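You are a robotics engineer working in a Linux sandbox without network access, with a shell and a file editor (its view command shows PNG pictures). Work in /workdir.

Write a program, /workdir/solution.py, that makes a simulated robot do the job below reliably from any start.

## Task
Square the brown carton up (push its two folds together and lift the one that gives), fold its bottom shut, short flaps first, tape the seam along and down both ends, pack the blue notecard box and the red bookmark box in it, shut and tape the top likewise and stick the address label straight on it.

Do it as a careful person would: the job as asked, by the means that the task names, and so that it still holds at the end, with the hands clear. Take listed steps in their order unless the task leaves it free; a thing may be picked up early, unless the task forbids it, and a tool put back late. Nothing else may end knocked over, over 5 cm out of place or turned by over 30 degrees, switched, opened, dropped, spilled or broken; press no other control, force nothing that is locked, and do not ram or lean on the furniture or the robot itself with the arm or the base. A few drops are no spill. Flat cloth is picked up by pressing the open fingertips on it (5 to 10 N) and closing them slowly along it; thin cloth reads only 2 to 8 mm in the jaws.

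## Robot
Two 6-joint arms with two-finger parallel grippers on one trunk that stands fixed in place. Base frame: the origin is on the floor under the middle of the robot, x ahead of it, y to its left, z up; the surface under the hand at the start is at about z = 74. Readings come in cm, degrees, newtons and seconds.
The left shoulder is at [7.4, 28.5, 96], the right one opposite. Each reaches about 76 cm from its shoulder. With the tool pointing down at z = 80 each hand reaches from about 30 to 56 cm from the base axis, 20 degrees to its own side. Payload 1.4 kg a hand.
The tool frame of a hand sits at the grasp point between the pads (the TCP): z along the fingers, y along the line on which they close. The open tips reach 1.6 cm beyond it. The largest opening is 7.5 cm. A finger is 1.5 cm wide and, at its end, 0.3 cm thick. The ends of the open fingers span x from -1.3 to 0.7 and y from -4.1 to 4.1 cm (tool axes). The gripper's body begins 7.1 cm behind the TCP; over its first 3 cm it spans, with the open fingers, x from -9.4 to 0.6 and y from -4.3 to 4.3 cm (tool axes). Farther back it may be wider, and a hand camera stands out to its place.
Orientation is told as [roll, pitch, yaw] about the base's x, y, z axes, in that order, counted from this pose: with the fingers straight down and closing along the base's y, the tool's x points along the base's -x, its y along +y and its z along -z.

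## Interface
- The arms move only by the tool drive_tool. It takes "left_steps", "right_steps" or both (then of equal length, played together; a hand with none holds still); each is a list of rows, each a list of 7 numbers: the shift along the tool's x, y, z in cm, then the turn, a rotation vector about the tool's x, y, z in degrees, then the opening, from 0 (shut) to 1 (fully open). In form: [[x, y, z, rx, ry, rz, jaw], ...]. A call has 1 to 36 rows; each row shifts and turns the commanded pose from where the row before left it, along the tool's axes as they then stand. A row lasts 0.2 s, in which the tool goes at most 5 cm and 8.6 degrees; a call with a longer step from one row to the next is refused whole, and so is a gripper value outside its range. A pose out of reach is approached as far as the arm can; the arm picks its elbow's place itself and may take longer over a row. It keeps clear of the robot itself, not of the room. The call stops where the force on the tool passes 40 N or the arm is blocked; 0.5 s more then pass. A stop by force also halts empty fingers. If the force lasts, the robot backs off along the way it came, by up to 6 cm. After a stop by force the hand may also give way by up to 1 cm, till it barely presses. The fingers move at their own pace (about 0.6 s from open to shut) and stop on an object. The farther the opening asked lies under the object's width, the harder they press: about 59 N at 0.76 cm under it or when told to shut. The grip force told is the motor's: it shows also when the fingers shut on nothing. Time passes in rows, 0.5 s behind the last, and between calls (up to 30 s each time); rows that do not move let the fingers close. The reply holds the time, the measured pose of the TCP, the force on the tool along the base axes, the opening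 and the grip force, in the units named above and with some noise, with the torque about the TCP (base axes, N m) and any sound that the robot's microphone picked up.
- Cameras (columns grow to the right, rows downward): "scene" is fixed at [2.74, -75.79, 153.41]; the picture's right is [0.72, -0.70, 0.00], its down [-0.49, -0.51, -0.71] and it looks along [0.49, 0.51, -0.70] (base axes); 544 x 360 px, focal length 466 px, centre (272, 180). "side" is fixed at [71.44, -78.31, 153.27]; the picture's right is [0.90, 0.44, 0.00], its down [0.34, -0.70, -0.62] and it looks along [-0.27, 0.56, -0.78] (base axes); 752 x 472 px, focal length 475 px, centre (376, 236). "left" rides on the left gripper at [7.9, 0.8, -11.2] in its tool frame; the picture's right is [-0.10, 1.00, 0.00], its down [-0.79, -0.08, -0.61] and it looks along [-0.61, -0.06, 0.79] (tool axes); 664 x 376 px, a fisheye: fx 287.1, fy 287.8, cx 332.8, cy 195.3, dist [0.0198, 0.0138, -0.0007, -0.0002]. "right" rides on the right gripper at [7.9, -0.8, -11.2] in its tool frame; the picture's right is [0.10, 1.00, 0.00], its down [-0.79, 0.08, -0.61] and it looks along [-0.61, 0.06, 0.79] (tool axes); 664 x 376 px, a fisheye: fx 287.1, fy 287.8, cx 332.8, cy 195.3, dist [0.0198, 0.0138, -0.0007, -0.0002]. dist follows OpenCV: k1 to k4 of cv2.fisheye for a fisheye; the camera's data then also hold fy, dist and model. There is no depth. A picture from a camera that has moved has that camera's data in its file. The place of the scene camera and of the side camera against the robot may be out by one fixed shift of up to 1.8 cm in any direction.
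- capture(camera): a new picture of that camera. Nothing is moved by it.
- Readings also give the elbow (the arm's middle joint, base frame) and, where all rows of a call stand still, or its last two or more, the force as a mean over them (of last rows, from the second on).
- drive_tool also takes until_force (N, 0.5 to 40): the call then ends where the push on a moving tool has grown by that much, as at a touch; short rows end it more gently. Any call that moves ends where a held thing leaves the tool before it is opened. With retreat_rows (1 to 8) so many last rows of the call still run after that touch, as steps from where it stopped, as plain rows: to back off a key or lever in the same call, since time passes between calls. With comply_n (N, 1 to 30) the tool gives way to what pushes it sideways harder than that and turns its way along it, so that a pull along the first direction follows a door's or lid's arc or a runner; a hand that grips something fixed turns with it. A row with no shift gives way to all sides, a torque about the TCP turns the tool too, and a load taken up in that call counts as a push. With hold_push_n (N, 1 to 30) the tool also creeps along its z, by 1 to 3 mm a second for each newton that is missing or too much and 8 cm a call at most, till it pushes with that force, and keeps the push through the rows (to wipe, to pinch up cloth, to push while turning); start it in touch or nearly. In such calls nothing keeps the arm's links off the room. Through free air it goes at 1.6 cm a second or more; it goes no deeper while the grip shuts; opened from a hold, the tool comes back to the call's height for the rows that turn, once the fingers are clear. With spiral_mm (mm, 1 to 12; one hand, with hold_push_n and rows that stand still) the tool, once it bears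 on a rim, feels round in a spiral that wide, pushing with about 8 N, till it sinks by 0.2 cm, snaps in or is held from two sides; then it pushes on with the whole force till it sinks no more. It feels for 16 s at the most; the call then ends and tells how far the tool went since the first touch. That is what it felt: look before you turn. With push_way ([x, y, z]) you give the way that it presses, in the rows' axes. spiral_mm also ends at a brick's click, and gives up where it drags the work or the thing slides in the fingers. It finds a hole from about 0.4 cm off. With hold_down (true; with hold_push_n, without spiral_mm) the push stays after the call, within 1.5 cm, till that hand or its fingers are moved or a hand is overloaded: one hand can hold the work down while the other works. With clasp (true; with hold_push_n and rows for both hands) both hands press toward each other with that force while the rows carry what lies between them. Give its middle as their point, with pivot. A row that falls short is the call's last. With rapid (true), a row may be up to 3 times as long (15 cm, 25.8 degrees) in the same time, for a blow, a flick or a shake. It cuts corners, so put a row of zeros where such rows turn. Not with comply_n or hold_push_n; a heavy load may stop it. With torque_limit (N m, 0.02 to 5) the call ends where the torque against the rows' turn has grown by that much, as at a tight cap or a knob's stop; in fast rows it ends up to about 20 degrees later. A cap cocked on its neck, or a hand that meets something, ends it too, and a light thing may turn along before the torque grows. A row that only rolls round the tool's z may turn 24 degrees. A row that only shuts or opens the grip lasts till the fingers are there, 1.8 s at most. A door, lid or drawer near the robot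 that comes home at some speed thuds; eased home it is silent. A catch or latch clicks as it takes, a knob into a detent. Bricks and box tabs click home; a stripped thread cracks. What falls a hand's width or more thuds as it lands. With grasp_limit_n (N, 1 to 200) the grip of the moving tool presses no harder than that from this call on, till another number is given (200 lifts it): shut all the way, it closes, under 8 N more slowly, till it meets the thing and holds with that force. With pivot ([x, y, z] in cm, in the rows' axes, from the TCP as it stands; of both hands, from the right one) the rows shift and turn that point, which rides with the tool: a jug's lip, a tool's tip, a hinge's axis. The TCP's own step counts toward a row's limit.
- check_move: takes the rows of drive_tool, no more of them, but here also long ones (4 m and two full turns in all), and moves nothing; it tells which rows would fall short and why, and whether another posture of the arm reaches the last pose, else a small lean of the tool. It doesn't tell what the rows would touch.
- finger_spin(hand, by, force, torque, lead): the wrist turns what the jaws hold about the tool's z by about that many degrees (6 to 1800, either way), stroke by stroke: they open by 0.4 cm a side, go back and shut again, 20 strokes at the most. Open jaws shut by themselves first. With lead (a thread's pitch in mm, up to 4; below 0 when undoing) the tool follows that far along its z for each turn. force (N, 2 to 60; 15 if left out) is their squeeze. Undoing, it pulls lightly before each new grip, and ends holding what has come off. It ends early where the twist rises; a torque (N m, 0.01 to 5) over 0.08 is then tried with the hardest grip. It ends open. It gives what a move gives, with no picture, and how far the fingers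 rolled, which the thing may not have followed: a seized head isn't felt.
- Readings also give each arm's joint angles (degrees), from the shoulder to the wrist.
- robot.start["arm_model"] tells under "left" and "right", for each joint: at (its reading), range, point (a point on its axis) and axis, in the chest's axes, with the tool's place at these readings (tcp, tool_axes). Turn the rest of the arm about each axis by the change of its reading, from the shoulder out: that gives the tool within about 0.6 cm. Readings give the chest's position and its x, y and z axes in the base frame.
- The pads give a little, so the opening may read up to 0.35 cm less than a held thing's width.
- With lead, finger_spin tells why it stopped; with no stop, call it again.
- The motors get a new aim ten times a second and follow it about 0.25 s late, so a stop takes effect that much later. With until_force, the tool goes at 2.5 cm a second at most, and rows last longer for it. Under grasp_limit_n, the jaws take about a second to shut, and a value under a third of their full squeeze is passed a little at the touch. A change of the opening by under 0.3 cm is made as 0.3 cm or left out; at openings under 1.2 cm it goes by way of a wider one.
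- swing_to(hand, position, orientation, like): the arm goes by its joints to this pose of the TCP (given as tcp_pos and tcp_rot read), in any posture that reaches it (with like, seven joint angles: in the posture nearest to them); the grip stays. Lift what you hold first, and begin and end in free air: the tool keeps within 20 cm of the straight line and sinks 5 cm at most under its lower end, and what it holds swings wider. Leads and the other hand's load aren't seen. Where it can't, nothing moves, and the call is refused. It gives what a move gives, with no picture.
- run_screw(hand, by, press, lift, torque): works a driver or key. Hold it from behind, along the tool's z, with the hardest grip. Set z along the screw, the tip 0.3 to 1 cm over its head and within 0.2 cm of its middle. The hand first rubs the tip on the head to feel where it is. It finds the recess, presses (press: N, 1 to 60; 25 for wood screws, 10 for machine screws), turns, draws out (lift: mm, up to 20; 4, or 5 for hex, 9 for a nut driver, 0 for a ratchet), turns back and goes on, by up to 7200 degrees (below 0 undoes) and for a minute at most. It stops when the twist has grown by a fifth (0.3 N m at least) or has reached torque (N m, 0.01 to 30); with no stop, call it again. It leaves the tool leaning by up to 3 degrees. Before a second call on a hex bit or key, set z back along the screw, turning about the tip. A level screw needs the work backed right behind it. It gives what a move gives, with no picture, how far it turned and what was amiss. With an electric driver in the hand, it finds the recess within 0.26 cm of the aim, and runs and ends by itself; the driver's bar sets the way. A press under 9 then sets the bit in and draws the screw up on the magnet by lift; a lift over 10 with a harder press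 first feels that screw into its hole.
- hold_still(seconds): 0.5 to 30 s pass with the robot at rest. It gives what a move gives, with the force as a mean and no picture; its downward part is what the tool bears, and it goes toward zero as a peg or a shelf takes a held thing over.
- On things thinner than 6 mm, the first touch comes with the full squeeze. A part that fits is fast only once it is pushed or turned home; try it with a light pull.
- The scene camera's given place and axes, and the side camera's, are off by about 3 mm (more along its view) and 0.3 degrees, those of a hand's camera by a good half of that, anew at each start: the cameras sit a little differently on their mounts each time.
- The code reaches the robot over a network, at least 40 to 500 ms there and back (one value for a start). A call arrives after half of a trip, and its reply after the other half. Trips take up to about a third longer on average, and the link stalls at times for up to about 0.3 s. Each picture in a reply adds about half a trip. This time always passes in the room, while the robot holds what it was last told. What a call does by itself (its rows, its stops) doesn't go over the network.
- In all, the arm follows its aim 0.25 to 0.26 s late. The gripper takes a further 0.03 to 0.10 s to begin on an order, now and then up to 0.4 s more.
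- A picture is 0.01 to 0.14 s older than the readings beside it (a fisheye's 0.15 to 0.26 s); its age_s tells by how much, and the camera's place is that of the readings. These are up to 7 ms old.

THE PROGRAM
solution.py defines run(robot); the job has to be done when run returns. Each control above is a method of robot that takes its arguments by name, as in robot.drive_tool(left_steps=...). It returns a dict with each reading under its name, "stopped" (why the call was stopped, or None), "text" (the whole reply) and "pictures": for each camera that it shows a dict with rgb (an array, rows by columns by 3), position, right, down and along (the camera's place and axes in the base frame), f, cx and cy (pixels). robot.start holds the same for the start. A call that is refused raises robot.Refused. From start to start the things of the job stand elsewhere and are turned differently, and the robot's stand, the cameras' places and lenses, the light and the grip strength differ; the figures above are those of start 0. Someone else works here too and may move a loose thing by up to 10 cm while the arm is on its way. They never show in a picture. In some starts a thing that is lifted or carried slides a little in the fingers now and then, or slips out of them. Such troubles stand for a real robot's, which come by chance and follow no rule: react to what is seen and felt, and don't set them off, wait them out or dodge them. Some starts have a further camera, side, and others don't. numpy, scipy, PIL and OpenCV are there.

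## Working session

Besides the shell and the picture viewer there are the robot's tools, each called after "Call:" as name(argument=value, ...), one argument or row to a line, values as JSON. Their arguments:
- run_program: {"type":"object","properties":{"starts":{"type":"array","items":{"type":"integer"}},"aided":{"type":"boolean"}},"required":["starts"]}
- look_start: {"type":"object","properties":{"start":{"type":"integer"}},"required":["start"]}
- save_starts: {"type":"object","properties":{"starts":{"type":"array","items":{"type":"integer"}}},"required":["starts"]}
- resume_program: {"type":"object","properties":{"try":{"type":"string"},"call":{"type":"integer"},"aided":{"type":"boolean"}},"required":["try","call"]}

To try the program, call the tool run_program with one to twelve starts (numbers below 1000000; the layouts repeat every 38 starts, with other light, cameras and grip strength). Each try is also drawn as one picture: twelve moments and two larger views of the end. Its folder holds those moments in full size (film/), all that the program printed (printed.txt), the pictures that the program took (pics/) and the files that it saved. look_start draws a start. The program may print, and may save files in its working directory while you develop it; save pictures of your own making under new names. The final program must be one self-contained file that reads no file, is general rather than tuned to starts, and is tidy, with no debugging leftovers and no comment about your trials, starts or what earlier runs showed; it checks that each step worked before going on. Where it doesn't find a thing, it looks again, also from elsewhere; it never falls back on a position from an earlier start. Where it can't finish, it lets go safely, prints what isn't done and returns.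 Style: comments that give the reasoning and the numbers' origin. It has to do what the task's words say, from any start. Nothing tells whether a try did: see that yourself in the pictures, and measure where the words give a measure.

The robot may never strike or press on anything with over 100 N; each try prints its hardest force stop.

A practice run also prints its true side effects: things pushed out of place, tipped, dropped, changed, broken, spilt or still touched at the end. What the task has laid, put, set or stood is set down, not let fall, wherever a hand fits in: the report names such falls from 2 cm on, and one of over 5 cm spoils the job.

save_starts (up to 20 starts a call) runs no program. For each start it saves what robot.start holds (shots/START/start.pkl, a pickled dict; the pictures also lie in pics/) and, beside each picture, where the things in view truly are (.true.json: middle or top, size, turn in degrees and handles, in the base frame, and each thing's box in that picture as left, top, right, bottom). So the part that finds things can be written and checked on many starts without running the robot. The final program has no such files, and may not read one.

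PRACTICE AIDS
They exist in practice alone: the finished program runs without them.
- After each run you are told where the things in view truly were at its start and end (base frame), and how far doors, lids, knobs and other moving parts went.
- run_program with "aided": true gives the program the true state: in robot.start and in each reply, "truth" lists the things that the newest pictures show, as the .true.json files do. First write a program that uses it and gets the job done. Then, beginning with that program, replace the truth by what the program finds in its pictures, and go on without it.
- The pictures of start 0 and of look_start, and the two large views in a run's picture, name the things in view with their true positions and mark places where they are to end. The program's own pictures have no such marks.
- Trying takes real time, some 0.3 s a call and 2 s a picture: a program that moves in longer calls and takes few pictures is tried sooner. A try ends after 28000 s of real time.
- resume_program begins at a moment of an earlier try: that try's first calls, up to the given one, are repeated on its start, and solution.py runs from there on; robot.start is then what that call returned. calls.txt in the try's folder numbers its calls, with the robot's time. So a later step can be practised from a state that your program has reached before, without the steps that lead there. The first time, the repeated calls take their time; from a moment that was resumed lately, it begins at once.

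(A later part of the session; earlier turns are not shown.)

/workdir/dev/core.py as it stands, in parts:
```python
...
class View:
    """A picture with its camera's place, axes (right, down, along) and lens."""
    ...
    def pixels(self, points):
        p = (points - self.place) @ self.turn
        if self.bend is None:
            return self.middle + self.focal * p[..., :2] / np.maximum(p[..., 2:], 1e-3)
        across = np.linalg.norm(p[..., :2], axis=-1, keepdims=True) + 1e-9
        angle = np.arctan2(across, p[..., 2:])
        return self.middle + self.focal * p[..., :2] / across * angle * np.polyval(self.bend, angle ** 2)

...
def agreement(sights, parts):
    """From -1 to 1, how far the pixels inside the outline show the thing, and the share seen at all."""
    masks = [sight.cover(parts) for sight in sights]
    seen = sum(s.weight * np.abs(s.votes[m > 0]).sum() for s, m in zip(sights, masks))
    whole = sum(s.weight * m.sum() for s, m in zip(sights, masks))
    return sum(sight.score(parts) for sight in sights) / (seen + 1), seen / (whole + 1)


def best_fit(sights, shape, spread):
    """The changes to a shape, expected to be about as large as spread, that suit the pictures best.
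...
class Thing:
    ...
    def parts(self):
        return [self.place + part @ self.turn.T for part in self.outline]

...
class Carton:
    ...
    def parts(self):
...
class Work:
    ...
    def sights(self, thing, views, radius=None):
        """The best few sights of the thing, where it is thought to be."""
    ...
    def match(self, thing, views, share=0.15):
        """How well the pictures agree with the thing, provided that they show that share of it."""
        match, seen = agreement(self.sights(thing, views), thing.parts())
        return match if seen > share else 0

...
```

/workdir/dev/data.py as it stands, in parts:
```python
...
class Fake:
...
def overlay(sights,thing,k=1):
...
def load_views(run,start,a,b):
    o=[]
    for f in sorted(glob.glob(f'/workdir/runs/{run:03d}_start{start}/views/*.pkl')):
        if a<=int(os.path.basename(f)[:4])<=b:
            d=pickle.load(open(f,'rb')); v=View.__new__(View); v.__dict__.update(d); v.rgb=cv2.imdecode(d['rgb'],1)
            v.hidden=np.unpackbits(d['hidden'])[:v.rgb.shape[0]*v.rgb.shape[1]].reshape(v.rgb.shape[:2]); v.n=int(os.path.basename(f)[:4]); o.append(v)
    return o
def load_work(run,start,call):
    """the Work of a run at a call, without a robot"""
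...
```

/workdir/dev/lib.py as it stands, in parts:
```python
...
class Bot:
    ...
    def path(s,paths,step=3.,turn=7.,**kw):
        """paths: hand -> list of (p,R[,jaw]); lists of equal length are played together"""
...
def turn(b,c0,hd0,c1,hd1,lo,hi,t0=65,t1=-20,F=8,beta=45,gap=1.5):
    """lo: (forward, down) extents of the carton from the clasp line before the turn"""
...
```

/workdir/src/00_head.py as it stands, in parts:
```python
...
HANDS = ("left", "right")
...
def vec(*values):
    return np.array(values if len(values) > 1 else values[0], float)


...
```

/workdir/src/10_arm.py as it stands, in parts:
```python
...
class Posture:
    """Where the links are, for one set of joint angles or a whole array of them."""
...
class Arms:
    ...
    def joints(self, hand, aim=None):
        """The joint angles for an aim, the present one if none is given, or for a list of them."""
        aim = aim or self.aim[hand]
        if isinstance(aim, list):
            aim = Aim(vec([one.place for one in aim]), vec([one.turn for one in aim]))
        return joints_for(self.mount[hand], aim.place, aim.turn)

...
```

```bash
cd /workdir; ./lg 97:45 | head -8; cat src/30_shapes.py
```

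```text
--- 097_start45
offset [-1.1 -0.1 0]
 =0@56 =1@74 =2@92
 #128 seen [36.3 -11.6 81.2] hd109 c78 [0 0 0 0] m0.99 | [36.2 -11.3 81.5] hd109 sh79
 =3@128
 #140 seen [42.7 -19.1 81.2] hd111 c76 [0 0 0 0] m0.99 | [42.6 -18.9 81.5] hd111 sh77
 #157 seen [39.4 -18.1 86.2] hd129 c107 [0 0 0 0] m0.99 | [39.2 -18.2 86.1] hd129 sh72 B:0,-0,0,-4 T:-0,-0,1,0
 =4@157

# ---------------------------------------------------------------- shapes in pictures

def above(value, edge, soft=0.04):
    return np.clip((value - edge) / (2 * soft) + 0.5, 0, 1)


def colour_classes(colours, view):
    """How well each pixel fits each material, from 0 to 1.

    The table is neutral grey, so its colour in the same picture takes out the lamp and the camera.
    The edges lie midway between the materials' log colour ratios.
    """
    tint, light = tint_and_light(colours)
    tint, light = tint - view.table_tint, light - view.table_light
    redder, yellower = tint[..., 0] - tint[..., 1], tint[..., 1] - tint[..., 2]
    red = above(redder, 0.25, 0.08) * above(0.55 * redder, yellower)
    card = above(yellower, 0.15) * above(yellower, 0.9 * redder)
    roll = above(yellower, 0.45, 0.1)
    blue = above(-redder - yellower, 0.2, 0.06)
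    white = above(light, 0.45, 0.1) * above(0.14, np.abs(yellower)) * above(0.3, np.abs(redder))
    # Glare turns any material white, and the small boxes have white in their print.
    return {"card": np.maximum(card, 0.5 * white), "gun": np.max([red, roll, 0.65 * white], axis=0), "white": white,
            "blue": np.maximum(blue, 0.75 * white), "red": np.maximum(red, 0.75 * white), "pure red": red}


def silhouette(size, pixels, parts):
    """A mask of the convex parts, whose corners fall on those pixels."""
    mask, pixels, first = np.zeros(size, np.uint8), (16 * pixels).astype(np.int32), 0
    for part in parts:
        corners, first = pixels[first:first + len(part)], first + len(part)
        if len(part) > 4:
            cv2.fillConvexPoly(mask, cv2.convexHull(corners), 1, cv2.LINE_8, 4)
        elif cv2.contourArea(corners, oriented=True) < 0:
            # Four corners stand for a plate of bare metal, which from its outer side hides the rest.
            cv2.fillConvexPoly(mask, corners, 0, cv2.LINE_8, 4)
    return mask


class Sight:
    """What one picture says about a thing: a cut-out around it, each pixel for it or against it."""

    def __init__(self, view, centre, radius, material, table, others=()):
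        ray = centre - view.place
        far = np.linalg.norm(ray)
        slope = min(1.4, radius / np.sqrt(max(far ** 2 - radius ** 2, 1)))
        self.place, self.turn = view.place, axes(ray, view.turn[:, 0] + 1e-3)
        self.focal = min(1.3 * view.focal[0], 130 / slope)
        self.half = int(self.focal * slope)
        steps = np.arange(-self.half, self.half + 1) / self.focal
        self.rays = np.stack(np.broadcast_arrays(steps, steps[:, None], 1), axis=-1) @ self.turn.T
        self.colours, free = view.sample(self.place + self.rays)
        for other in others:
            free &= self.cover(other.parts()) == 0
        classes = colour_classes(self.colours, view)
        votes = 2 * classes[material] - 1
        # Beyond the table the room may have any dull colour, so there only pure red proves a match.
        behind = self.place + self.rays * (TABLE - self.place[2]) / np.minimum(self.rays[..., 2:], -1e-3)
        votes = np.where((table.distance(behind) < 0.1) | (classes["pure red"] > 0.9), votes, np.minimum(votes, 0))
        self.votes = (votes * free).astype(np.float32)
        # A pixel's area at the thing, with the sharper picture counting for more.
        self.weight = far / self.focal

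    def cover(self, parts):
        p = (np.concatenate(parts) - self.place) @ self.turn
        return silhouette(self.rays.shape[:2], self.half + self.focal * p[:, :2] / np.maximum(p[:, 2:], 1), parts)

    def score(self, parts):
        return self.weight * float(np.vdot(self.votes, self.cover(parts)))


def score(sights, thing):
    parts = thing.parts()
    return sum(sight.score(parts) for sight in sights)


def agreement(sights, parts):
    """From -1 to 1, how far the pixels inside the outline show the thing, and the share seen at all."""
    masks = [sight.cover(parts) for sight in sights]
    seen = sum(s.weight * np.abs(s.votes[m > 0]).sum() for s, m in zip(sights, masks))
    whole = sum(s.weight * m.sum() for s, m in zip(sights, masks))
    return sum(sight.score(parts) for sight in sights) / (seen + 1), seen / (whole + 1)


def best_fit(sights, shape, spread):
    """The changes to a shape, expected to be about as large as spread, that suit the pictures best.

    An evolution strategy: try a cloud of changes, then move and reshape the cloud towards the best.
    """
    random, size = np.random.default_rng(0), len(spread)
    middle, cloud = np.zeros(size), np.eye(size)
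    for _ in range(14 + 2 * size):
        tries = random.multivariate_normal(middle, cloud, 16 + 4 * size)
        scores = [score(sights, shape(one * spread)) - 0.5 * one @ one for one in tries]
        best = tries[np.argsort(scores)[-4 - size:]] - middle
        middle, cloud = middle + best.mean(axis=0), 0.4 * cloud + 0.6 * best.T @ best / len(best)
    return shape(middle * spread)


def block(x, y, z):
    """The corners of a block between those limits."""
    return vec([(a, b, c) for a in x for b in y for c in z])


def drum(x, y, z, radius):
    return vec([(x + radius * cos(a), y + radius * sin(a), c) for a in range(0, 360, 20) for c in z])


@dataclass
class Thing:
    """A rigid thing: its outline as convex parts, and the box around it, in its own frame."""
    name: str
    material: str
    size: np.ndarray
    outline: list
    place: np.ndarray = field(default_factory=lambda: np.zeros(3))
    turn: np.ndarray = field(default_factory=lambda: np.eye(3))

    def parts(self):
        return [self.place + part @ self.turn.T for part in self.outline]

    def box(self):
        return Box(self.place, self.turn, self.size / 2)

    def slid(self, change):
        return replace(self, place=self.place + (*change[:2], 0), turn=turned(Z * change[2]) @ self.turn)

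    def tumbled(self, change):
        return replace(self, place=self.place + change[:3], turn=turned(change[3:]) @ self.turn)

    @property
    def yaw(self):
        return heading(self.turn[:, 0])


def brick(name, material, size, height=None):
    size = vec(size)
    return Thing(name, material, size, [block(*np.outer(size, (-0.5, 0.5)))],
                 Z * (TABLE + (height or size[2] / 2)))


def plan_votes(views, material, height, table):
    """On a 1 cm grid at that height: how far the pictures agree that the material is there."""
    grid = PLAN[::PER_CM, ::PER_CM] * (1, 1, 0) + Z * height
    total, count = np.zeros(grid.shape[:2]), np.zeros(grid.shape[:2])
    for view in views:
        colours, free = view.sample(grid)
        rays = grid - view.place
        weight = free * np.maximum(-rays[..., 2] / np.linalg.norm(rays, axis=-1) - 0.3, 0)
        total += weight * (2 * colour_classes(colours, view)[material] - 1)
        count += weight
    votes = (total / (count + 0.05)).astype(np.float32)
    return grid, np.where(table.distance(PLAN[::PER_CM, ::PER_CM]) < 0.1, votes, np.minimum(votes, 0))


def search_plan(views, thing, table, others=()):
    """The place and turn, to about 1 cm and 5 degrees, at which the thing's plan fits best."""
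    grid, votes = plan_votes(views, thing.material, thing.place[2], table)
    for parts in (other.parts() for other in others):
        votes[silhouette(votes.shape, np.concatenate(parts)[:, 1::-1] - grid[0, 0, 1::-1], parts) > 0] = -0.5
    half = int(np.linalg.norm((np.concatenate(thing.parts()) - thing.place)[:, :2], axis=1).max()) + 3
    best = (-np.inf, None)
    for yaw in range(0, 360, 6):
        parts = thing.slid((0, 0, yaw)).parts()
        inside = silhouette((2 * half + 1,) * 2, (np.concatenate(parts) - thing.place)[:, 1::-1] + half, parts)
        # The rim around it must not be of the same colour, or any larger patch would do.
        rim = cv2.dilate(inside, np.ones((5, 5), np.uint8)) - inside
        fit = cv2.filter2D(votes, -1, inside / inside.sum() - 0.5 * rim / rim.sum(),
                           borderType=cv2.BORDER_CONSTANT)
        at = np.unravel_index(fit.argmax(), fit.shape)
        if fit[at] > best[0]:
            best = (fit[at], thing.slid((*(grid[at] - thing.place)[:2], yaw)))
    return best[1]


# ---------------------------------------------------------------- the things of the job

# Sizes are those of the things themselves. The carton: between the middles of its walls.
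LENGTH, WIDTH, HEIGHT, CARD = 21.0, 14.4, 9.6, 0.35
# Per wall (two short, two long): its flaps' creases from mid-height, their length and width.
CREASE, FLAP, FLAP_WIDTH = vec(4.4, 4.4, 4.8, 4.8), vec(7.2, 7.2, 7.4, 7.4), vec(13.4, 13.4, 20.4, 20.4)


@dataclass
class Carton:
    """The axes run along the long walls, across them, and through the tube to its upper end.

    Walls and flaps are counted: short at +x, short at -x, long at +y, long at -y.
    A flap is at 0 degrees in line with its wall and at 90 when shut.
    """
    place: np.ndarray
    turn: np.ndarray
    corner: float = 90.0
    upper: np.ndarray = field(default_factory=lambda: np.zeros(4))
    lower: np.ndarray = field(default_factory=lambda: np.zeros(4))
    name = "carton"
    material = "card"

    def walls(self):
        """Each wall's middle, the direction along it and its inward normal."""
        d, n, _ = self.turn.T
        short, out = n * sin(self.corner) - d * cos(self.corner), d * sin(self.corner) + n * cos(self.corner)
        middles = self.place + vec(d * LENGTH, -d * LENGTH, short * WIDTH, -short * WIDTH) / 2
        return middles, vec(short, short, d, d), vec(-out, out, -n, n)

    def parts(self):
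        middles, along, inward = self.walls()
        u = self.turn[:, 2]
        plates = [(middles, along * vec(WIDTH, WIDTH, LENGTH, LENGTH)[:, None], CREASE[:, None] * 2 * u, inward)]
        for end, angles in ((u, self.upper[:, None]), (-u, self.lower[:, None])):
            reach = (end * cos(angles) + inward * sin(angles)) * FLAP[:, None]
            plates.append((middles + CREASE[:, None] * end + reach / 2, along * FLAP_WIDTH[:, None], reach,
                           inward * cos(angles) - end * sin(angles)))
        signs = block((-0.5, 0.5), (-0.5, 0.5), (-CARD / 2, CARD / 2))
        return [part for centres, *edges in plates for part in centres[:, None] + signs @ np.stack(edges, axis=1)]

    def hinge(self, k):
        """The middle of an upper flap's crease, and the way in which it folds."""
        middles, _, inward = self.walls()
        return middles[k] + CREASE[k] * self.turn[:, 2], inward[k]

    def box(self):
        return self.bounds

    @cached_property
    def bounds(self):
        corners = (np.concatenate(self.parts()) - self.place) @ self.turn
        low, high = corners.min(axis=0), corners.max(axis=0)
        return Box(self.place + self.turn @ (low + high) / 2, self.turn, (high - low) / 2)

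    def slid(self, change):
        return replace(self, place=self.place + (*change[:2], 0), turn=turned(Z * change[2]) @ self.turn)

    def bent(self, change):
        """Slid, with its corner angle changed, and the upper flaps if the change goes on."""
        corner = self.corner + change[3]
        rise = self.turn[2, 1] * WIDTH / 2 * (sin(corner) - sin(self.corner))
        return replace(self, place=self.place + rise * Z, corner=corner,
                       upper=self.upper + (change[4:] if len(change) > 4 else 0)).slid(change)

    @property
    def yaw(self):
        return heading(self.turn[:, 0])


def lying_carton(place, yaw, corner):
    """The tube on one of its long walls."""
    d = level(yaw)
    return Carton(vec(*place[:2], TABLE + CARD / 2 + WIDTH / 2 * sin(corner)), np.c_[d, Z, cross(d, Z)], corner)


def standing_carton(place, yaw, on_flaps):
    """The tube on end: on its open flaps, or on its shut bottom."""
    if on_flaps:
        return Carton(vec(*place[:2], TABLE + CREASE[2] + FLAP[2]), turned(Z * yaw))
    return Carton(vec(*place[:2], TABLE + CREASE[2] + CARD / 2), turned(Z * yaw), lower=SHUT)


SHUT = np.full(4, 90.0)
# Two layers of card with a little air between them.
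FLAT = 3.5
GOODS = (brick("blue notecard box", "blue", (5.4, 9.6, 3.2)), brick("red bookmark box", "red", (4.6, 12, 2.6)))
LABEL = brick("label", "white", (6.4, 9.6, 0.02), height=7.5)
FEEDER = brick("label feeder", None, (12, 11.8, 7.5))
# The leaflet leans back on a stand; its white lower margin is what is looked for.
LEAFLET_FOOT = brick("leaflet", "white", (1.5, 42, 1.5))
ROLL = vec(3.75, 0.85, 0)
# The roll, the handle, the tape on its way to the roller, and the plate that carries them.
GUN = Thing("tape gun", "gun", vec(30.7, 12.5, 5.8),
            [drum(*ROLL[:2], (-2.35, 2.45), 5.4), block((-15.25, -3), (-2.8, -0.6), (-1.75, 1.75)),
             vec([(*xy, z) for xy in ((8.6, 3.2), (13.3, -5.7), (13.6, -5.6)) for z in (-2.35, 2.45)]),
             vec((-4, 2.7, -2.8), (7.5, 2.7, -2.8), (12, -3.7, -2.8), (-4, -3, -2.8))], Z * (TABLE + 2.9))
# What the roll looks like from above, however the gun lies: at least this patch.
ANY_ROLL = Thing(GUN.name, "gun", vec(9, 9, 2), [drum(0, 0, (-1, 1), 4.5)], Z * (TABLE + 4.3))
```

```bash
cd /workdir; cat > /tmp/a.py <<'E'
import sys; sys.path.insert(0,'/workdir/dev')
from plan import *
w=load_work(97,45,235); V=load_views(97,45,236,238); g=w.things['tape gun']; print(w.off,[v.n for v in V])
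f=best_fit(w.sights(g,V),g.slid,vec(1,1,5)); print(f.place,f.yaw,w.match(f,V),agreement(w.sights(f,V),f.parts()))
o=overlay(w.sights(f,V),f,1.3)
im=np.vstack([np.hstack(o[0::2]),np.hstack(o[1::2])])
a=cv2.resize(V[0].rgb,(im.shape[1],int(im.shape[1]*376/664)))
cv2.imwrite('v/a.png',np.vstack([im,a])[...,::-1])
for s in w.sights(f,V): print(s.weight,agreement([s],f.parts()))
E
python3 /tmp/a.py
```

```text
[-1.07 -0.1   0.  ] [236, 237, 238]
[ 32.97 -58.2   76.9 ] 29.453264928473825 0.45509331777589956 (np.float64(0.45509331777589956), np.float64(0.41924450245192674))
0.22873757211573917 (np.float64(0.1468172460986123), np.float64(0.6822647840150645))
0.2354343640793614 (np.float64(0.7663417733352063), np.float64(0.6856463543810389))
0.15865157514206726 (np.float64(0.0), np.float64(0.0))
```

View /workdir/v/a.png

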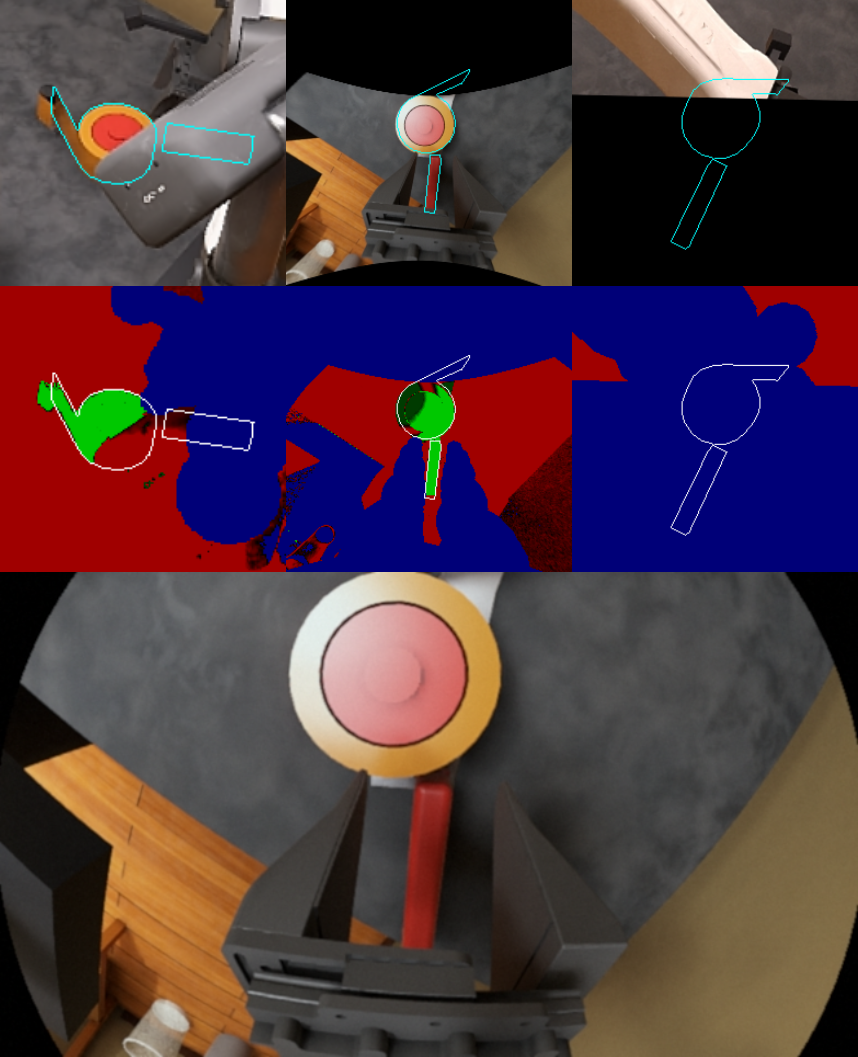

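```bash
cd /workdir; cat src/20_eyes.py
```

```text
# ---------------------------------------------------------------- the cameras

class View:
    """A picture with its camera's place, axes (right, down, along) and lens."""

    def __init__(self, camera, picture):
        self.camera = camera
        self.rgb = picture["rgb"]
        self.place = vec(picture["position"])
        self.turn = Rotation.from_matrix(np.c_[picture["right"], picture["down"], picture["along"]]).as_matrix()
        self.focal = vec(picture["f"], picture.get("fy", picture["f"]))
        self.middle = vec(picture["cx"], picture["cy"])
        self.bend = [*picture["dist"][::-1], 1] if picture.get("model") == "fisheye" else None
        # Pixels that show the robot itself or what it holds.
        self.hidden = np.zeros(self.rgb.shape[:2], np.uint8)
        self.joints = None
        self.table_tint, self.table_light = np.zeros(3), 4.6

    def pixels(self, points):
        p = (points - self.place) @ self.turn
        if self.bend is None:
            return self.middle + self.focal * p[..., :2] / np.maximum(p[..., 2:], 1e-3)
        across = np.linalg.norm(p[..., :2], axis=-1, keepdims=True) + 1e-9
        angle = np.arctan2(across, p[..., 2:])
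        return self.middle + self.focal * p[..., :2] / across * angle * np.polyval(self.bend, angle ** 2)

    def sample(self, points):
        """The colours seen at a grid of points, and where the view of them is free."""
        at = self.pixels(points).astype(np.float32)
        colours = cv2.remap(self.rgb.astype(np.float32), at, None, cv2.INTER_LINEAR)
        free = cv2.remap(1 - self.hidden.astype(np.float32), at, None, cv2.INTER_LINEAR) > 0.99
        rays = points - self.place
        # A fisheye's picture ends in a black rim some 62 degrees off its axis.
        return colours, free & (rays @ self.turn[:, 2] > cos(60) * np.linalg.norm(rays, axis=-1))

    def hide(self, centres, radii):
        around = np.arange(0, 360, 24)[:, None]
        for centre, radius in zip(centres, radii):
            ray = centre - self.place
            far = np.linalg.norm(ray)
            if far > radius + 0.3 and ray @ self.turn[:, 2] > 0:
                a, b, _ = axes(ray, self.turn[:, 0] + 1e-3).T
                rim = centre + (a * cos(around) + b * sin(around)) * radius / np.sqrt(1 - (radius / far) ** 2)
                cv2.fillPoly(self.hidden, [np.clip(self.pixels(rim), -3000, 3000).astype(np.int32)], 1)


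class Eyes:
    """Takes pictures and puts their cameras where they truly are."""

    def __init__(self, robot, arms):
        self.robot, self.arms = robot, arms
        pictures = robot.start["pictures"]
        self.fixed = [camera for camera in ("scene", "side") if camera in pictures]
        # Each camera's place and axes, as told and as found: in its tool's frame, or else the room's.
        self.told = {}
        for camera in (*HANDS, *self.fixed):
            view = View(camera, pictures.get(camera) or robot.capture(camera=camera)["pictures"][camera])
            tool = arms.reading(camera) if camera in HANDS else Aim(np.zeros(3), np.eye(3))
            self.told[camera] = ((view.place - tool.place) @ tool.turn, tool.turn.T @ view.turn)
        self.seat = dict(self.told)

    def take(self, camera):
        view = View(camera, self.robot.capture(camera=camera)["pictures"][camera])
        if camera in HANDS:
            place, turn = self.told[camera]
            turn = view.turn @ turn.T
            view.joints = self.arms.bent_joints(camera, Aim(view.place - turn @ place, turn))
        self.locate(view)
        for hand in HANDS:
            own = hand == camera
            joints = view.joints if own else self.arms.joints(hand, self.arms.measured(hand))
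            centres, radii = self.arms.balls(hand, joints, self.arms.reading(hand).jaw)
            view.hide(centres, radii + (0.35 if own else 1.2))
        table_in(view)
        return view

    def locate(self, view):
        view.place, view.turn = self.seat[view.camera]
        if view.camera in HANDS:
            tool = Posture(self.arms.mount[view.camera], view.joints)
            view.place, view.turn = tool.place + tool.turn @ view.place, tool.turn @ view.turn


def tint_and_light(colours):
    """Log colour split into a part that shade does not change and the brightness."""
    logs = np.log(colours + 6)
    light = logs.mean(axis=-1)
    return logs - light[..., None], light


# ---------------------------------------------------------------- calibration

# The readings of the arms are off by some degrees a joint, which puts the fingers centimetres
# from where they are believed to be. The table's mottled top serves as a target: the same spot,
# seen from many postures, has to come out at the same place.
PER_CM = 3
PLAN = np.stack(np.broadcast_arrays(*np.ix_(np.arange(14, 96, 1 / PER_CM), np.arange(-78, 54, 1 / PER_CM)),
                                    TABLE), axis=-1)
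# Postures of the right arm (the left one mirrors them) in which each joint takes widely different
# angles while the camera looks at the table and the hand stays 15 cm above it.
SURVEY = vec((-25, 6, 84, 75, -18, -6), (-26, -26, 147, -3, 31, -86), (-24, -12, 130, 48, 70, -1),
             (-19, 18, 116, 65, 53, 100), (3, 24, 68, 73, -11, 67), (34, 42, 43, 69, 5, -102),
             (55, 22, 111, 61, -45, -96), (63, 21, 115, 27, -74, -61))
MIRROR = {"left": vec(-1, 1, 1, 1, -1, -1), "right": np.ones(6)}


def table_in(view):
    """On the plan's grid: the brightness seen and where that is bare table. Notes the table's colour."""
    colours, free = view.sample(PLAN)
    rays = PLAN - view.place
    free &= -rays[..., 2] > 0.4 * np.linalg.norm(rays, axis=-1)
    tint, light = tint_and_light(colours)
    grey = free & (np.abs(tint).max(axis=-1) < 0.25) & (light > 3) & (light < 5.3)
    if grey.sum() < 300:
        return light, np.zeros_like(grey)
    view.table_tint, view.table_light = np.median(tint[grey], axis=0), np.median(light[grey])
    bare = free & (np.abs(tint - view.table_tint).max(axis=-1) < 0.1) & (np.abs(light - view.table_light) < 0.6)
    return light, cv2.erode(bare.astype(np.uint8), np.ones((5, 5), np.uint8)) > 0


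def mottling(view):
    light, bare = table_in(view)
    bare = bare.astype(np.float32)
    fine, coarse = (cv2.GaussianBlur(light * bare, (0, 0), cm * PER_CM)
                    / (cv2.GaussianBlur(bare, (0, 0), cm * PER_CM) + 1e-4) for cm in (0.25, 1.2))
    return np.clip(fine - coarse, -0.07, 0.07) * bare, bare


def same_spots(first, second, reach):
    """Pairs of places on the plan at which two pictures show the same 8 cm patch of table."""
    half, reach, pitch = 4 * PER_CM, int(reach * PER_CM), 5 * PER_CM
    size = 2 * half + 1
    shared = np.minimum(*(cv2.blur(bare, (size, size)) for _, bare in (first, second))) > 0.85
    first, second = np.pad(first[0], half), np.pad(second[0], half + reach)
    pairs = []
    for i, j in np.argwhere(shared[::pitch, ::pitch]) * pitch:
        likeness = cv2.matchTemplate(second[i:i + size + 2 * reach, j:j + size + 2 * reach],
                                     first[i:i + size, j:j + size], cv2.TM_CCOEFF_NORMED)
        a, b = np.unravel_index(likeness.argmax(), likeness.shape)
        if likeness[a, b] > 0.65 and 0 < a < 2 * reach and 0 < b < 2 * reach:
            low, top, high = np.c_[likeness[a - 1:a + 2, b], likeness[a, b - 1:b + 2]]
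            peak = vec(a, b) - reach + (high - low) / (2 * (2 * top - low - high) + 1e-9)
            pairs.append((PLAN[i, j], PLAN[i, j] + np.r_[peak, 0] / PER_CM))
    return vec(pairs).reshape(-1, 2, 3)


def calibrate(eyes, views):
    """Find the arms' mounts and the cameras' seats. Returns the matches and their median error."""
    cameras = [*HANDS, *eyes.fixed]
    # Expected errors in cm and degrees. An arm: joint offsets, shoulder's place, its lean.
    # A camera: place and turn. Each picture's joints may have some play of their own.
    spread = [[3] * 6 + [0.7] * 3 + [1] * 2] * 2 + [[0.15] * 3 + [0.2] * 3] * 2
    spread += [[1] * 3 + [0.3] * 3] * len(eyes.fixed) + [[0.08] * 6 * len(views)]
    cuts, spread = np.cumsum([len(s) for s in spread])[:-1], np.concatenate(spread)

    def placed(guess):
        parts = np.split(guess * spread, cuts)
        for hand, e in zip(HANDS, parts):
            eyes.arms.mount[hand] = Mount(BELIEVED[hand].place + e[6:9], turned([*e[9:], 0]), e[:6])
        places, turns = np.zeros((len(views), 3)), np.zeros((len(views), 3, 3))
        for camera, e in zip(cameras, parts[2:]):
            place, turn = eyes.seat[camera] = eyes.told[camera][0] + e[:3], turned(e[3:]) @ eyes.told[camera][1]
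            own = [k for k, view in enumerate(views) if view.camera == camera]
            if camera in HANDS:
                tool = Posture(eyes.arms.mount[camera],
                               vec([views[k].joints for k in own]) + parts[-1].reshape(-1, 6)[own])
                place, turn = tool.place + tool.turn @ place, tool.turn @ turn
            places[own], turns[own] = place, turn
        return places, turns

    def misses(guess):
        places, turns = placed(guess)
        directions = np.einsum("nkij,nkj->nki", turns[pairs], rays)
        stretch = (TABLE - places[pairs][..., 2]) / directions[..., 2]
        spots = places[pairs] + directions * stretch[..., None]
        # Divided by the stretch, or the fit would gain by shrinking the whole scene.
        return (spots[:, 0, :2] - spots[:, 1, :2]) / stretch.mean(axis=1)[:, None]

    def costs(guess):
        e = misses(guess) / tolerance
        return np.r_[(e / (1 + (e ** 2).sum(axis=1, keepdims=True) / 2) ** 0.4).ravel(), guess]

    guess = np.zeros(len(spread))
    for reach, tolerance in ((8, 1), (3, 0.25), (1.2, 0.07)):
        patterns = [mottling(view) for view in views]
        pairs, rays = [], []
        for i, j in combinations(range(len(views)), 2):
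            spots = same_spots(patterns[i], patterns[j], reach)
            if len(spots) >= 3:
                pairs += [(i, j)] * len(spots)
                rays += [[(spot - views[k].place) @ views[k].turn for spot, k in zip(two, (i, j))]
                         for two in spots]
        if len(pairs) < 30:
            return len(pairs), np.inf
        pairs, rays = np.array(pairs), vec(rays)
        guess = least_squares(costs, guess, max_nfev=20).x
        for view, place, turn in zip(views, *placed(guess)):
            view.place, view.turn = place, turn
    return len(pairs), np.median(np.abs(misses(guess)))
```

```bash
cd /workdir; cat > /tmp/a.py <<'E'
import sys; sys.path.insert(0,'/workdir/dev')
from plan import *
w=load_work(97,45,235); V=load_views(97,45,236,238)
v=V[1]; im=v.rgb.copy(); cs,_=cv2.findContours(v.hidden.copy(),cv2.RETR_LIST,cv2.CHAIN_APPROX_NONE); 
im=cv2.resize(im,None,fx=2,fy=2); cv2.drawContours(im,[c*2 for c in cs],-1,(0,255,255),1)
q=w.arms.joints('right'); print(q.round()); P=Posture(w.arms.mount['right'],q)
for n in 'shoulder elbow forearm_root knuckle wrist place'.split():
    p=(v.pixels(getattr(P,n))*2).astype(int); cv2.circle(im,tuple(p.tolist()),4,(255,0,0),-1); cv2.putText(im,n,tuple(p.tolist()),0,.5,(255,255,0),1); print(n,getattr(P,n).round())
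cv2.imwrite('v/a.png',im[...,::-1])
E
python3 /tmp/a.py
```

```text
[-62.  31.  97.  48.  15.  86.]
shoulder [  8. -32.  95.]
elbow [ 14. -44. 118.]
forearm_root [ 16. -47. 123.]
knuckle [ 25. -64. 108.]
wrist [ 25. -64. 101.]
place [ 33. -60.  86.]
```

View /workdir/v/a.png

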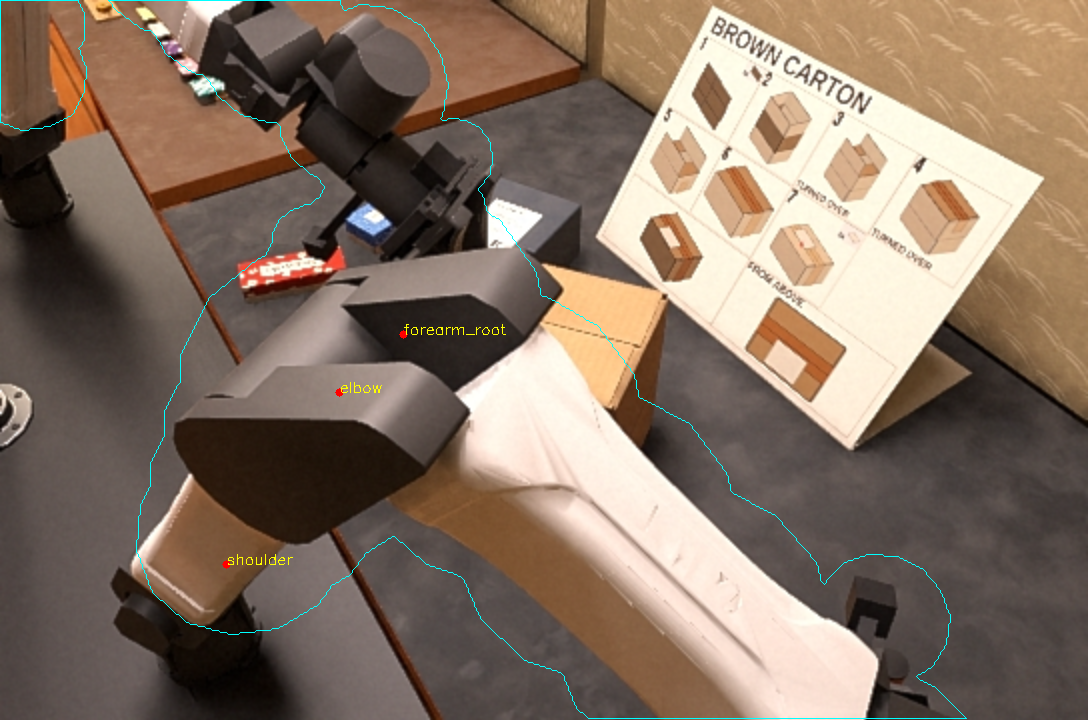

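```bash
cd /workdir; sed -i 's/v=V\[1\]/v=V[2]/' /tmp/a.py; sed -i 's/cv2.imwrite.*/cv2.imwrite("v\/a.png",im[400:,:900,::-1])/' /tmp/a.py; python3 /tmp/a.py >/dev/null
```

```text
(no output)
```

View /workdir/v/a.png

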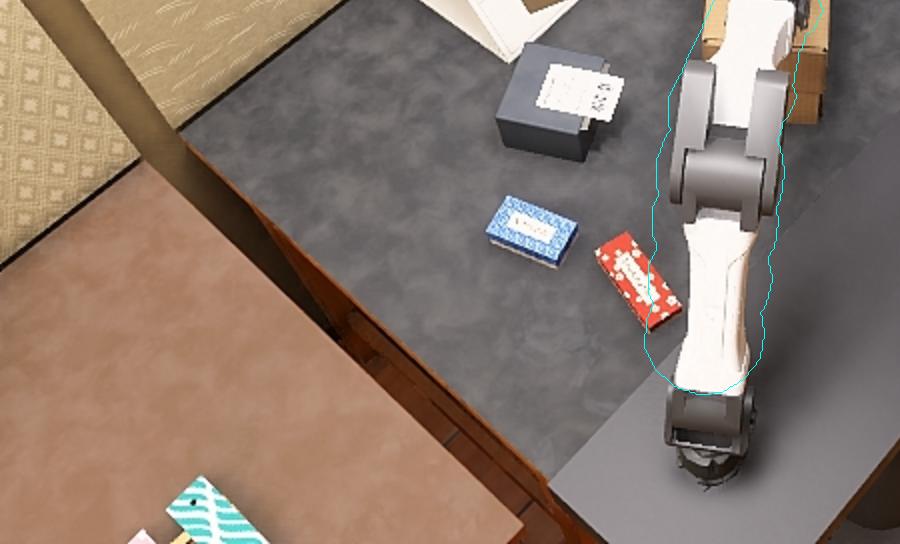

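```bash
cd /workdir; cat > /tmp/a.py <<'E'
import sys; sys.path.insert(0,'/workdir/dev')
from plan import *
w=load_work(97,45,235); V=load_views(97,45,236,238)
v=V[2]; print(v.place); cs,_=cv2.findContours(v.hidden.copy(),cv2.RETR_LIST,cv2.CHAIN_APPROX_NONE); k=4
im=cv2.resize(v.rgb,None,fx=k,fy=k,interpolation=cv2.INTER_CUBIC); cv2.drawContours(im,[c*k for c in cs],-1,(0,255,255),1)
for h in HANDS:
  P=Posture(w.arms.mount[h],w.arms.joints(h))
  for n,p in dict(knuckle=P.knuckle,wrist=P.wrist,tcp=P.place,cam=P.place+P.turn@vec(7.9,0,-11.2),cam2=P.place+P.turn@vec(7.9,5,-11.2)).items():
    p=(v.pixels(p)*k).astype(int); cv2.circle(im,tuple(p.tolist()),4,(255,0,0),-1); cv2.putText(im,h[0]+n,tuple(p.tolist()),0,.5,(255,255,0),1)
p=(v.pixels(w.things['tape gun'].place)*k).astype(int); print(p/k)
cv2.imwrite('v/a.png',im[max(0,p[1]-200):p[1]+400,max(0,p[0]-400):p[0]+400,::-1])
E
python3 /tmp/a.py
```

```text
[-25.43  58.58 218.76]
[486.  144.5]
```

View /workdir/v/a.png

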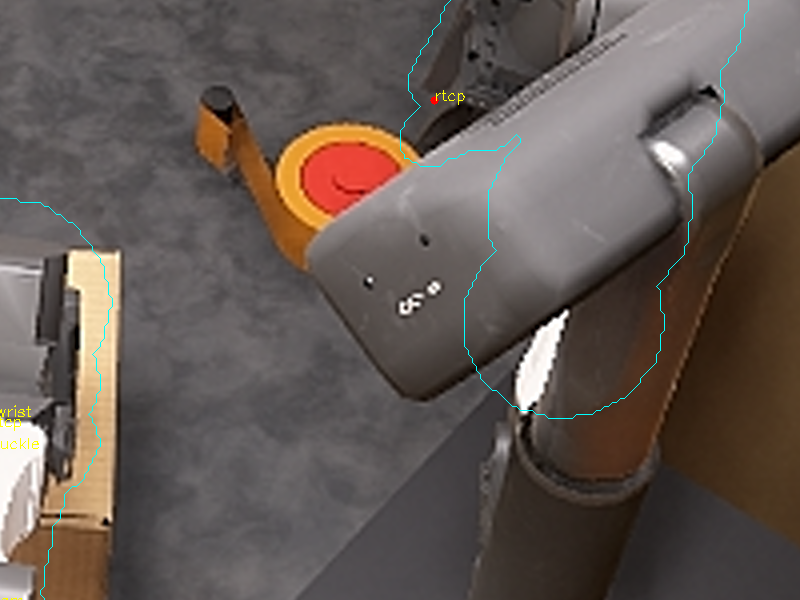

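```bash
cd /workdir; cat > /tmp/a.py <<'E'
import sys; sys.path.insert(0,'/workdir/dev')
from plan import *
ims=[]
for n in range(38):
    s=Fake(n).start; o=[]
    for c in ('scene','side'):
        if c in s['pictures']:
            v=View(c,s['pictures'][c]); p=v.pixels(vec(0,0,155)); ok=0<p[0]<v.rgb.shape[1] and 0<p[1]<v.rgb.shape[0] and (vec(0,0,155)-v.place)@v.turn[:,2]>0
            o.append(f"{c}{v.place.round().astype(int)}{'*'*int(ok)}")
            if ok: ims.append((n,v))
    print(n,*o,end=' | ')
V=load_views(97,45,238,238); ims.append((45,V[0]))
o=[]
for n,v in ims[-6:]:
    k=3; im=cv2.resize(v.rgb,None,fx=k,fy=k,interpolation=cv2.INTER_CUBIC)
    for p in [vec(0,y,155) for y in (-10,0,10)]+[vec(-6,0,z) for z in (100,130,160)]:
        cv2.circle(im,tuple((v.pixels(p)*k).astype(int).tolist()),4,(255,0,0) if p[0]==0 else (0,255,0),-1)
    c=v.pixels(vec(-3,0,150))*k; o.append(cv2.getRectSubPix(im,(450,450),tuple(c.tolist())))
o+=[o[0]*0]*(-len(o)%3)
cv2.imwrite('v/a.png',np.vstack([np.hstack(o[i:i+3]) for i in range(0,len(o),3)])[...,::-1])
E
python3 /tmp/a.py
```

```text
0 scene[  3 -76 153] side[ 71 -78 153] | 1 scene[ 65  46 162] side[  0 -63 185] | 2 scene[ 16 -61 143] side[ 64  61 146] | 3 scene[  6 -72 149] side[ 81 -60 148] | 4 scene[ 16 -55 151] side[ 72  76 143] | 5 scene[ 14 -69 144] side[  0 111 163] | 6 scene[ 23 -69 152] side[ 57  61 152] | 7 scene[ 71  31 154] side[ 22 -64 154] | 8 scene[  1 -62 140] side[ 26  71 135] | 9 scene[ 34 -74 138] side[  3  66 196]* | 10 scene[ 23  65 159] side[ 25 -58 159] | 11 scene[ 28 -55 160] side[ 63  39 158] | 12 scene[ 38 -69 168] side[  6  57 168] | 13 scene[ 15 -77 146] side[ 46  74 169] | 14 scene[  9  47 164] side[-18  85 222]* | 15 scene[ 18 -61 156] side[ 68  55 157] | 16 scene[ 76  15 160] side[  2 -70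 154] | 17 scene[ 11  93 156] side[ 76  59 138] | 18 scene[ 23 -61 151] side[ 72  54 151] | 19 scene[ 23 -71 150] side[ 82  87 173] | 20 scene[  1 -58 146] side[ 71  38 153] | 21 scene[ 43 -74 143] side[ 56  63 143] | 22 scene[ 33 -71 144] side[ 71  60 144] | 23 scene[  9 -64 147] side[-62 -80 192]* | 24 scene[ 33 -79 143] side[ 84  32 154] | 25 scene[ 23  53 164] side[ 28 -64 164] | 26 scene[ -3 -72 139] side[ 80  71 140] | 27 scene[ -2  38 170] side[-32  67 232]* | 28 scene[ 10 -78 146] side[ 52  90 152] | 29 scene[ 25 -78 151] side[ 69  50 153] | 30 scene[ 18 -67 148] side[ 43  67 148] | 31 scene[ 39 -76 154] side[ 78  50 154] | 32 scene[ 38  60 146] side[  2 -69 146] | 33 scene[ 36 -68 154] side[ 57  53 154] | 34 scene[ 34 -75 145] side[ 25  67 137] | 35 scene[ 20 -75 143] side[ 73 -80 185] | 36 scene[ 14 -63 160] side[ 16  55 160] | 37 scene[ 22 -69 148] side[ 19  72 133] | 
```

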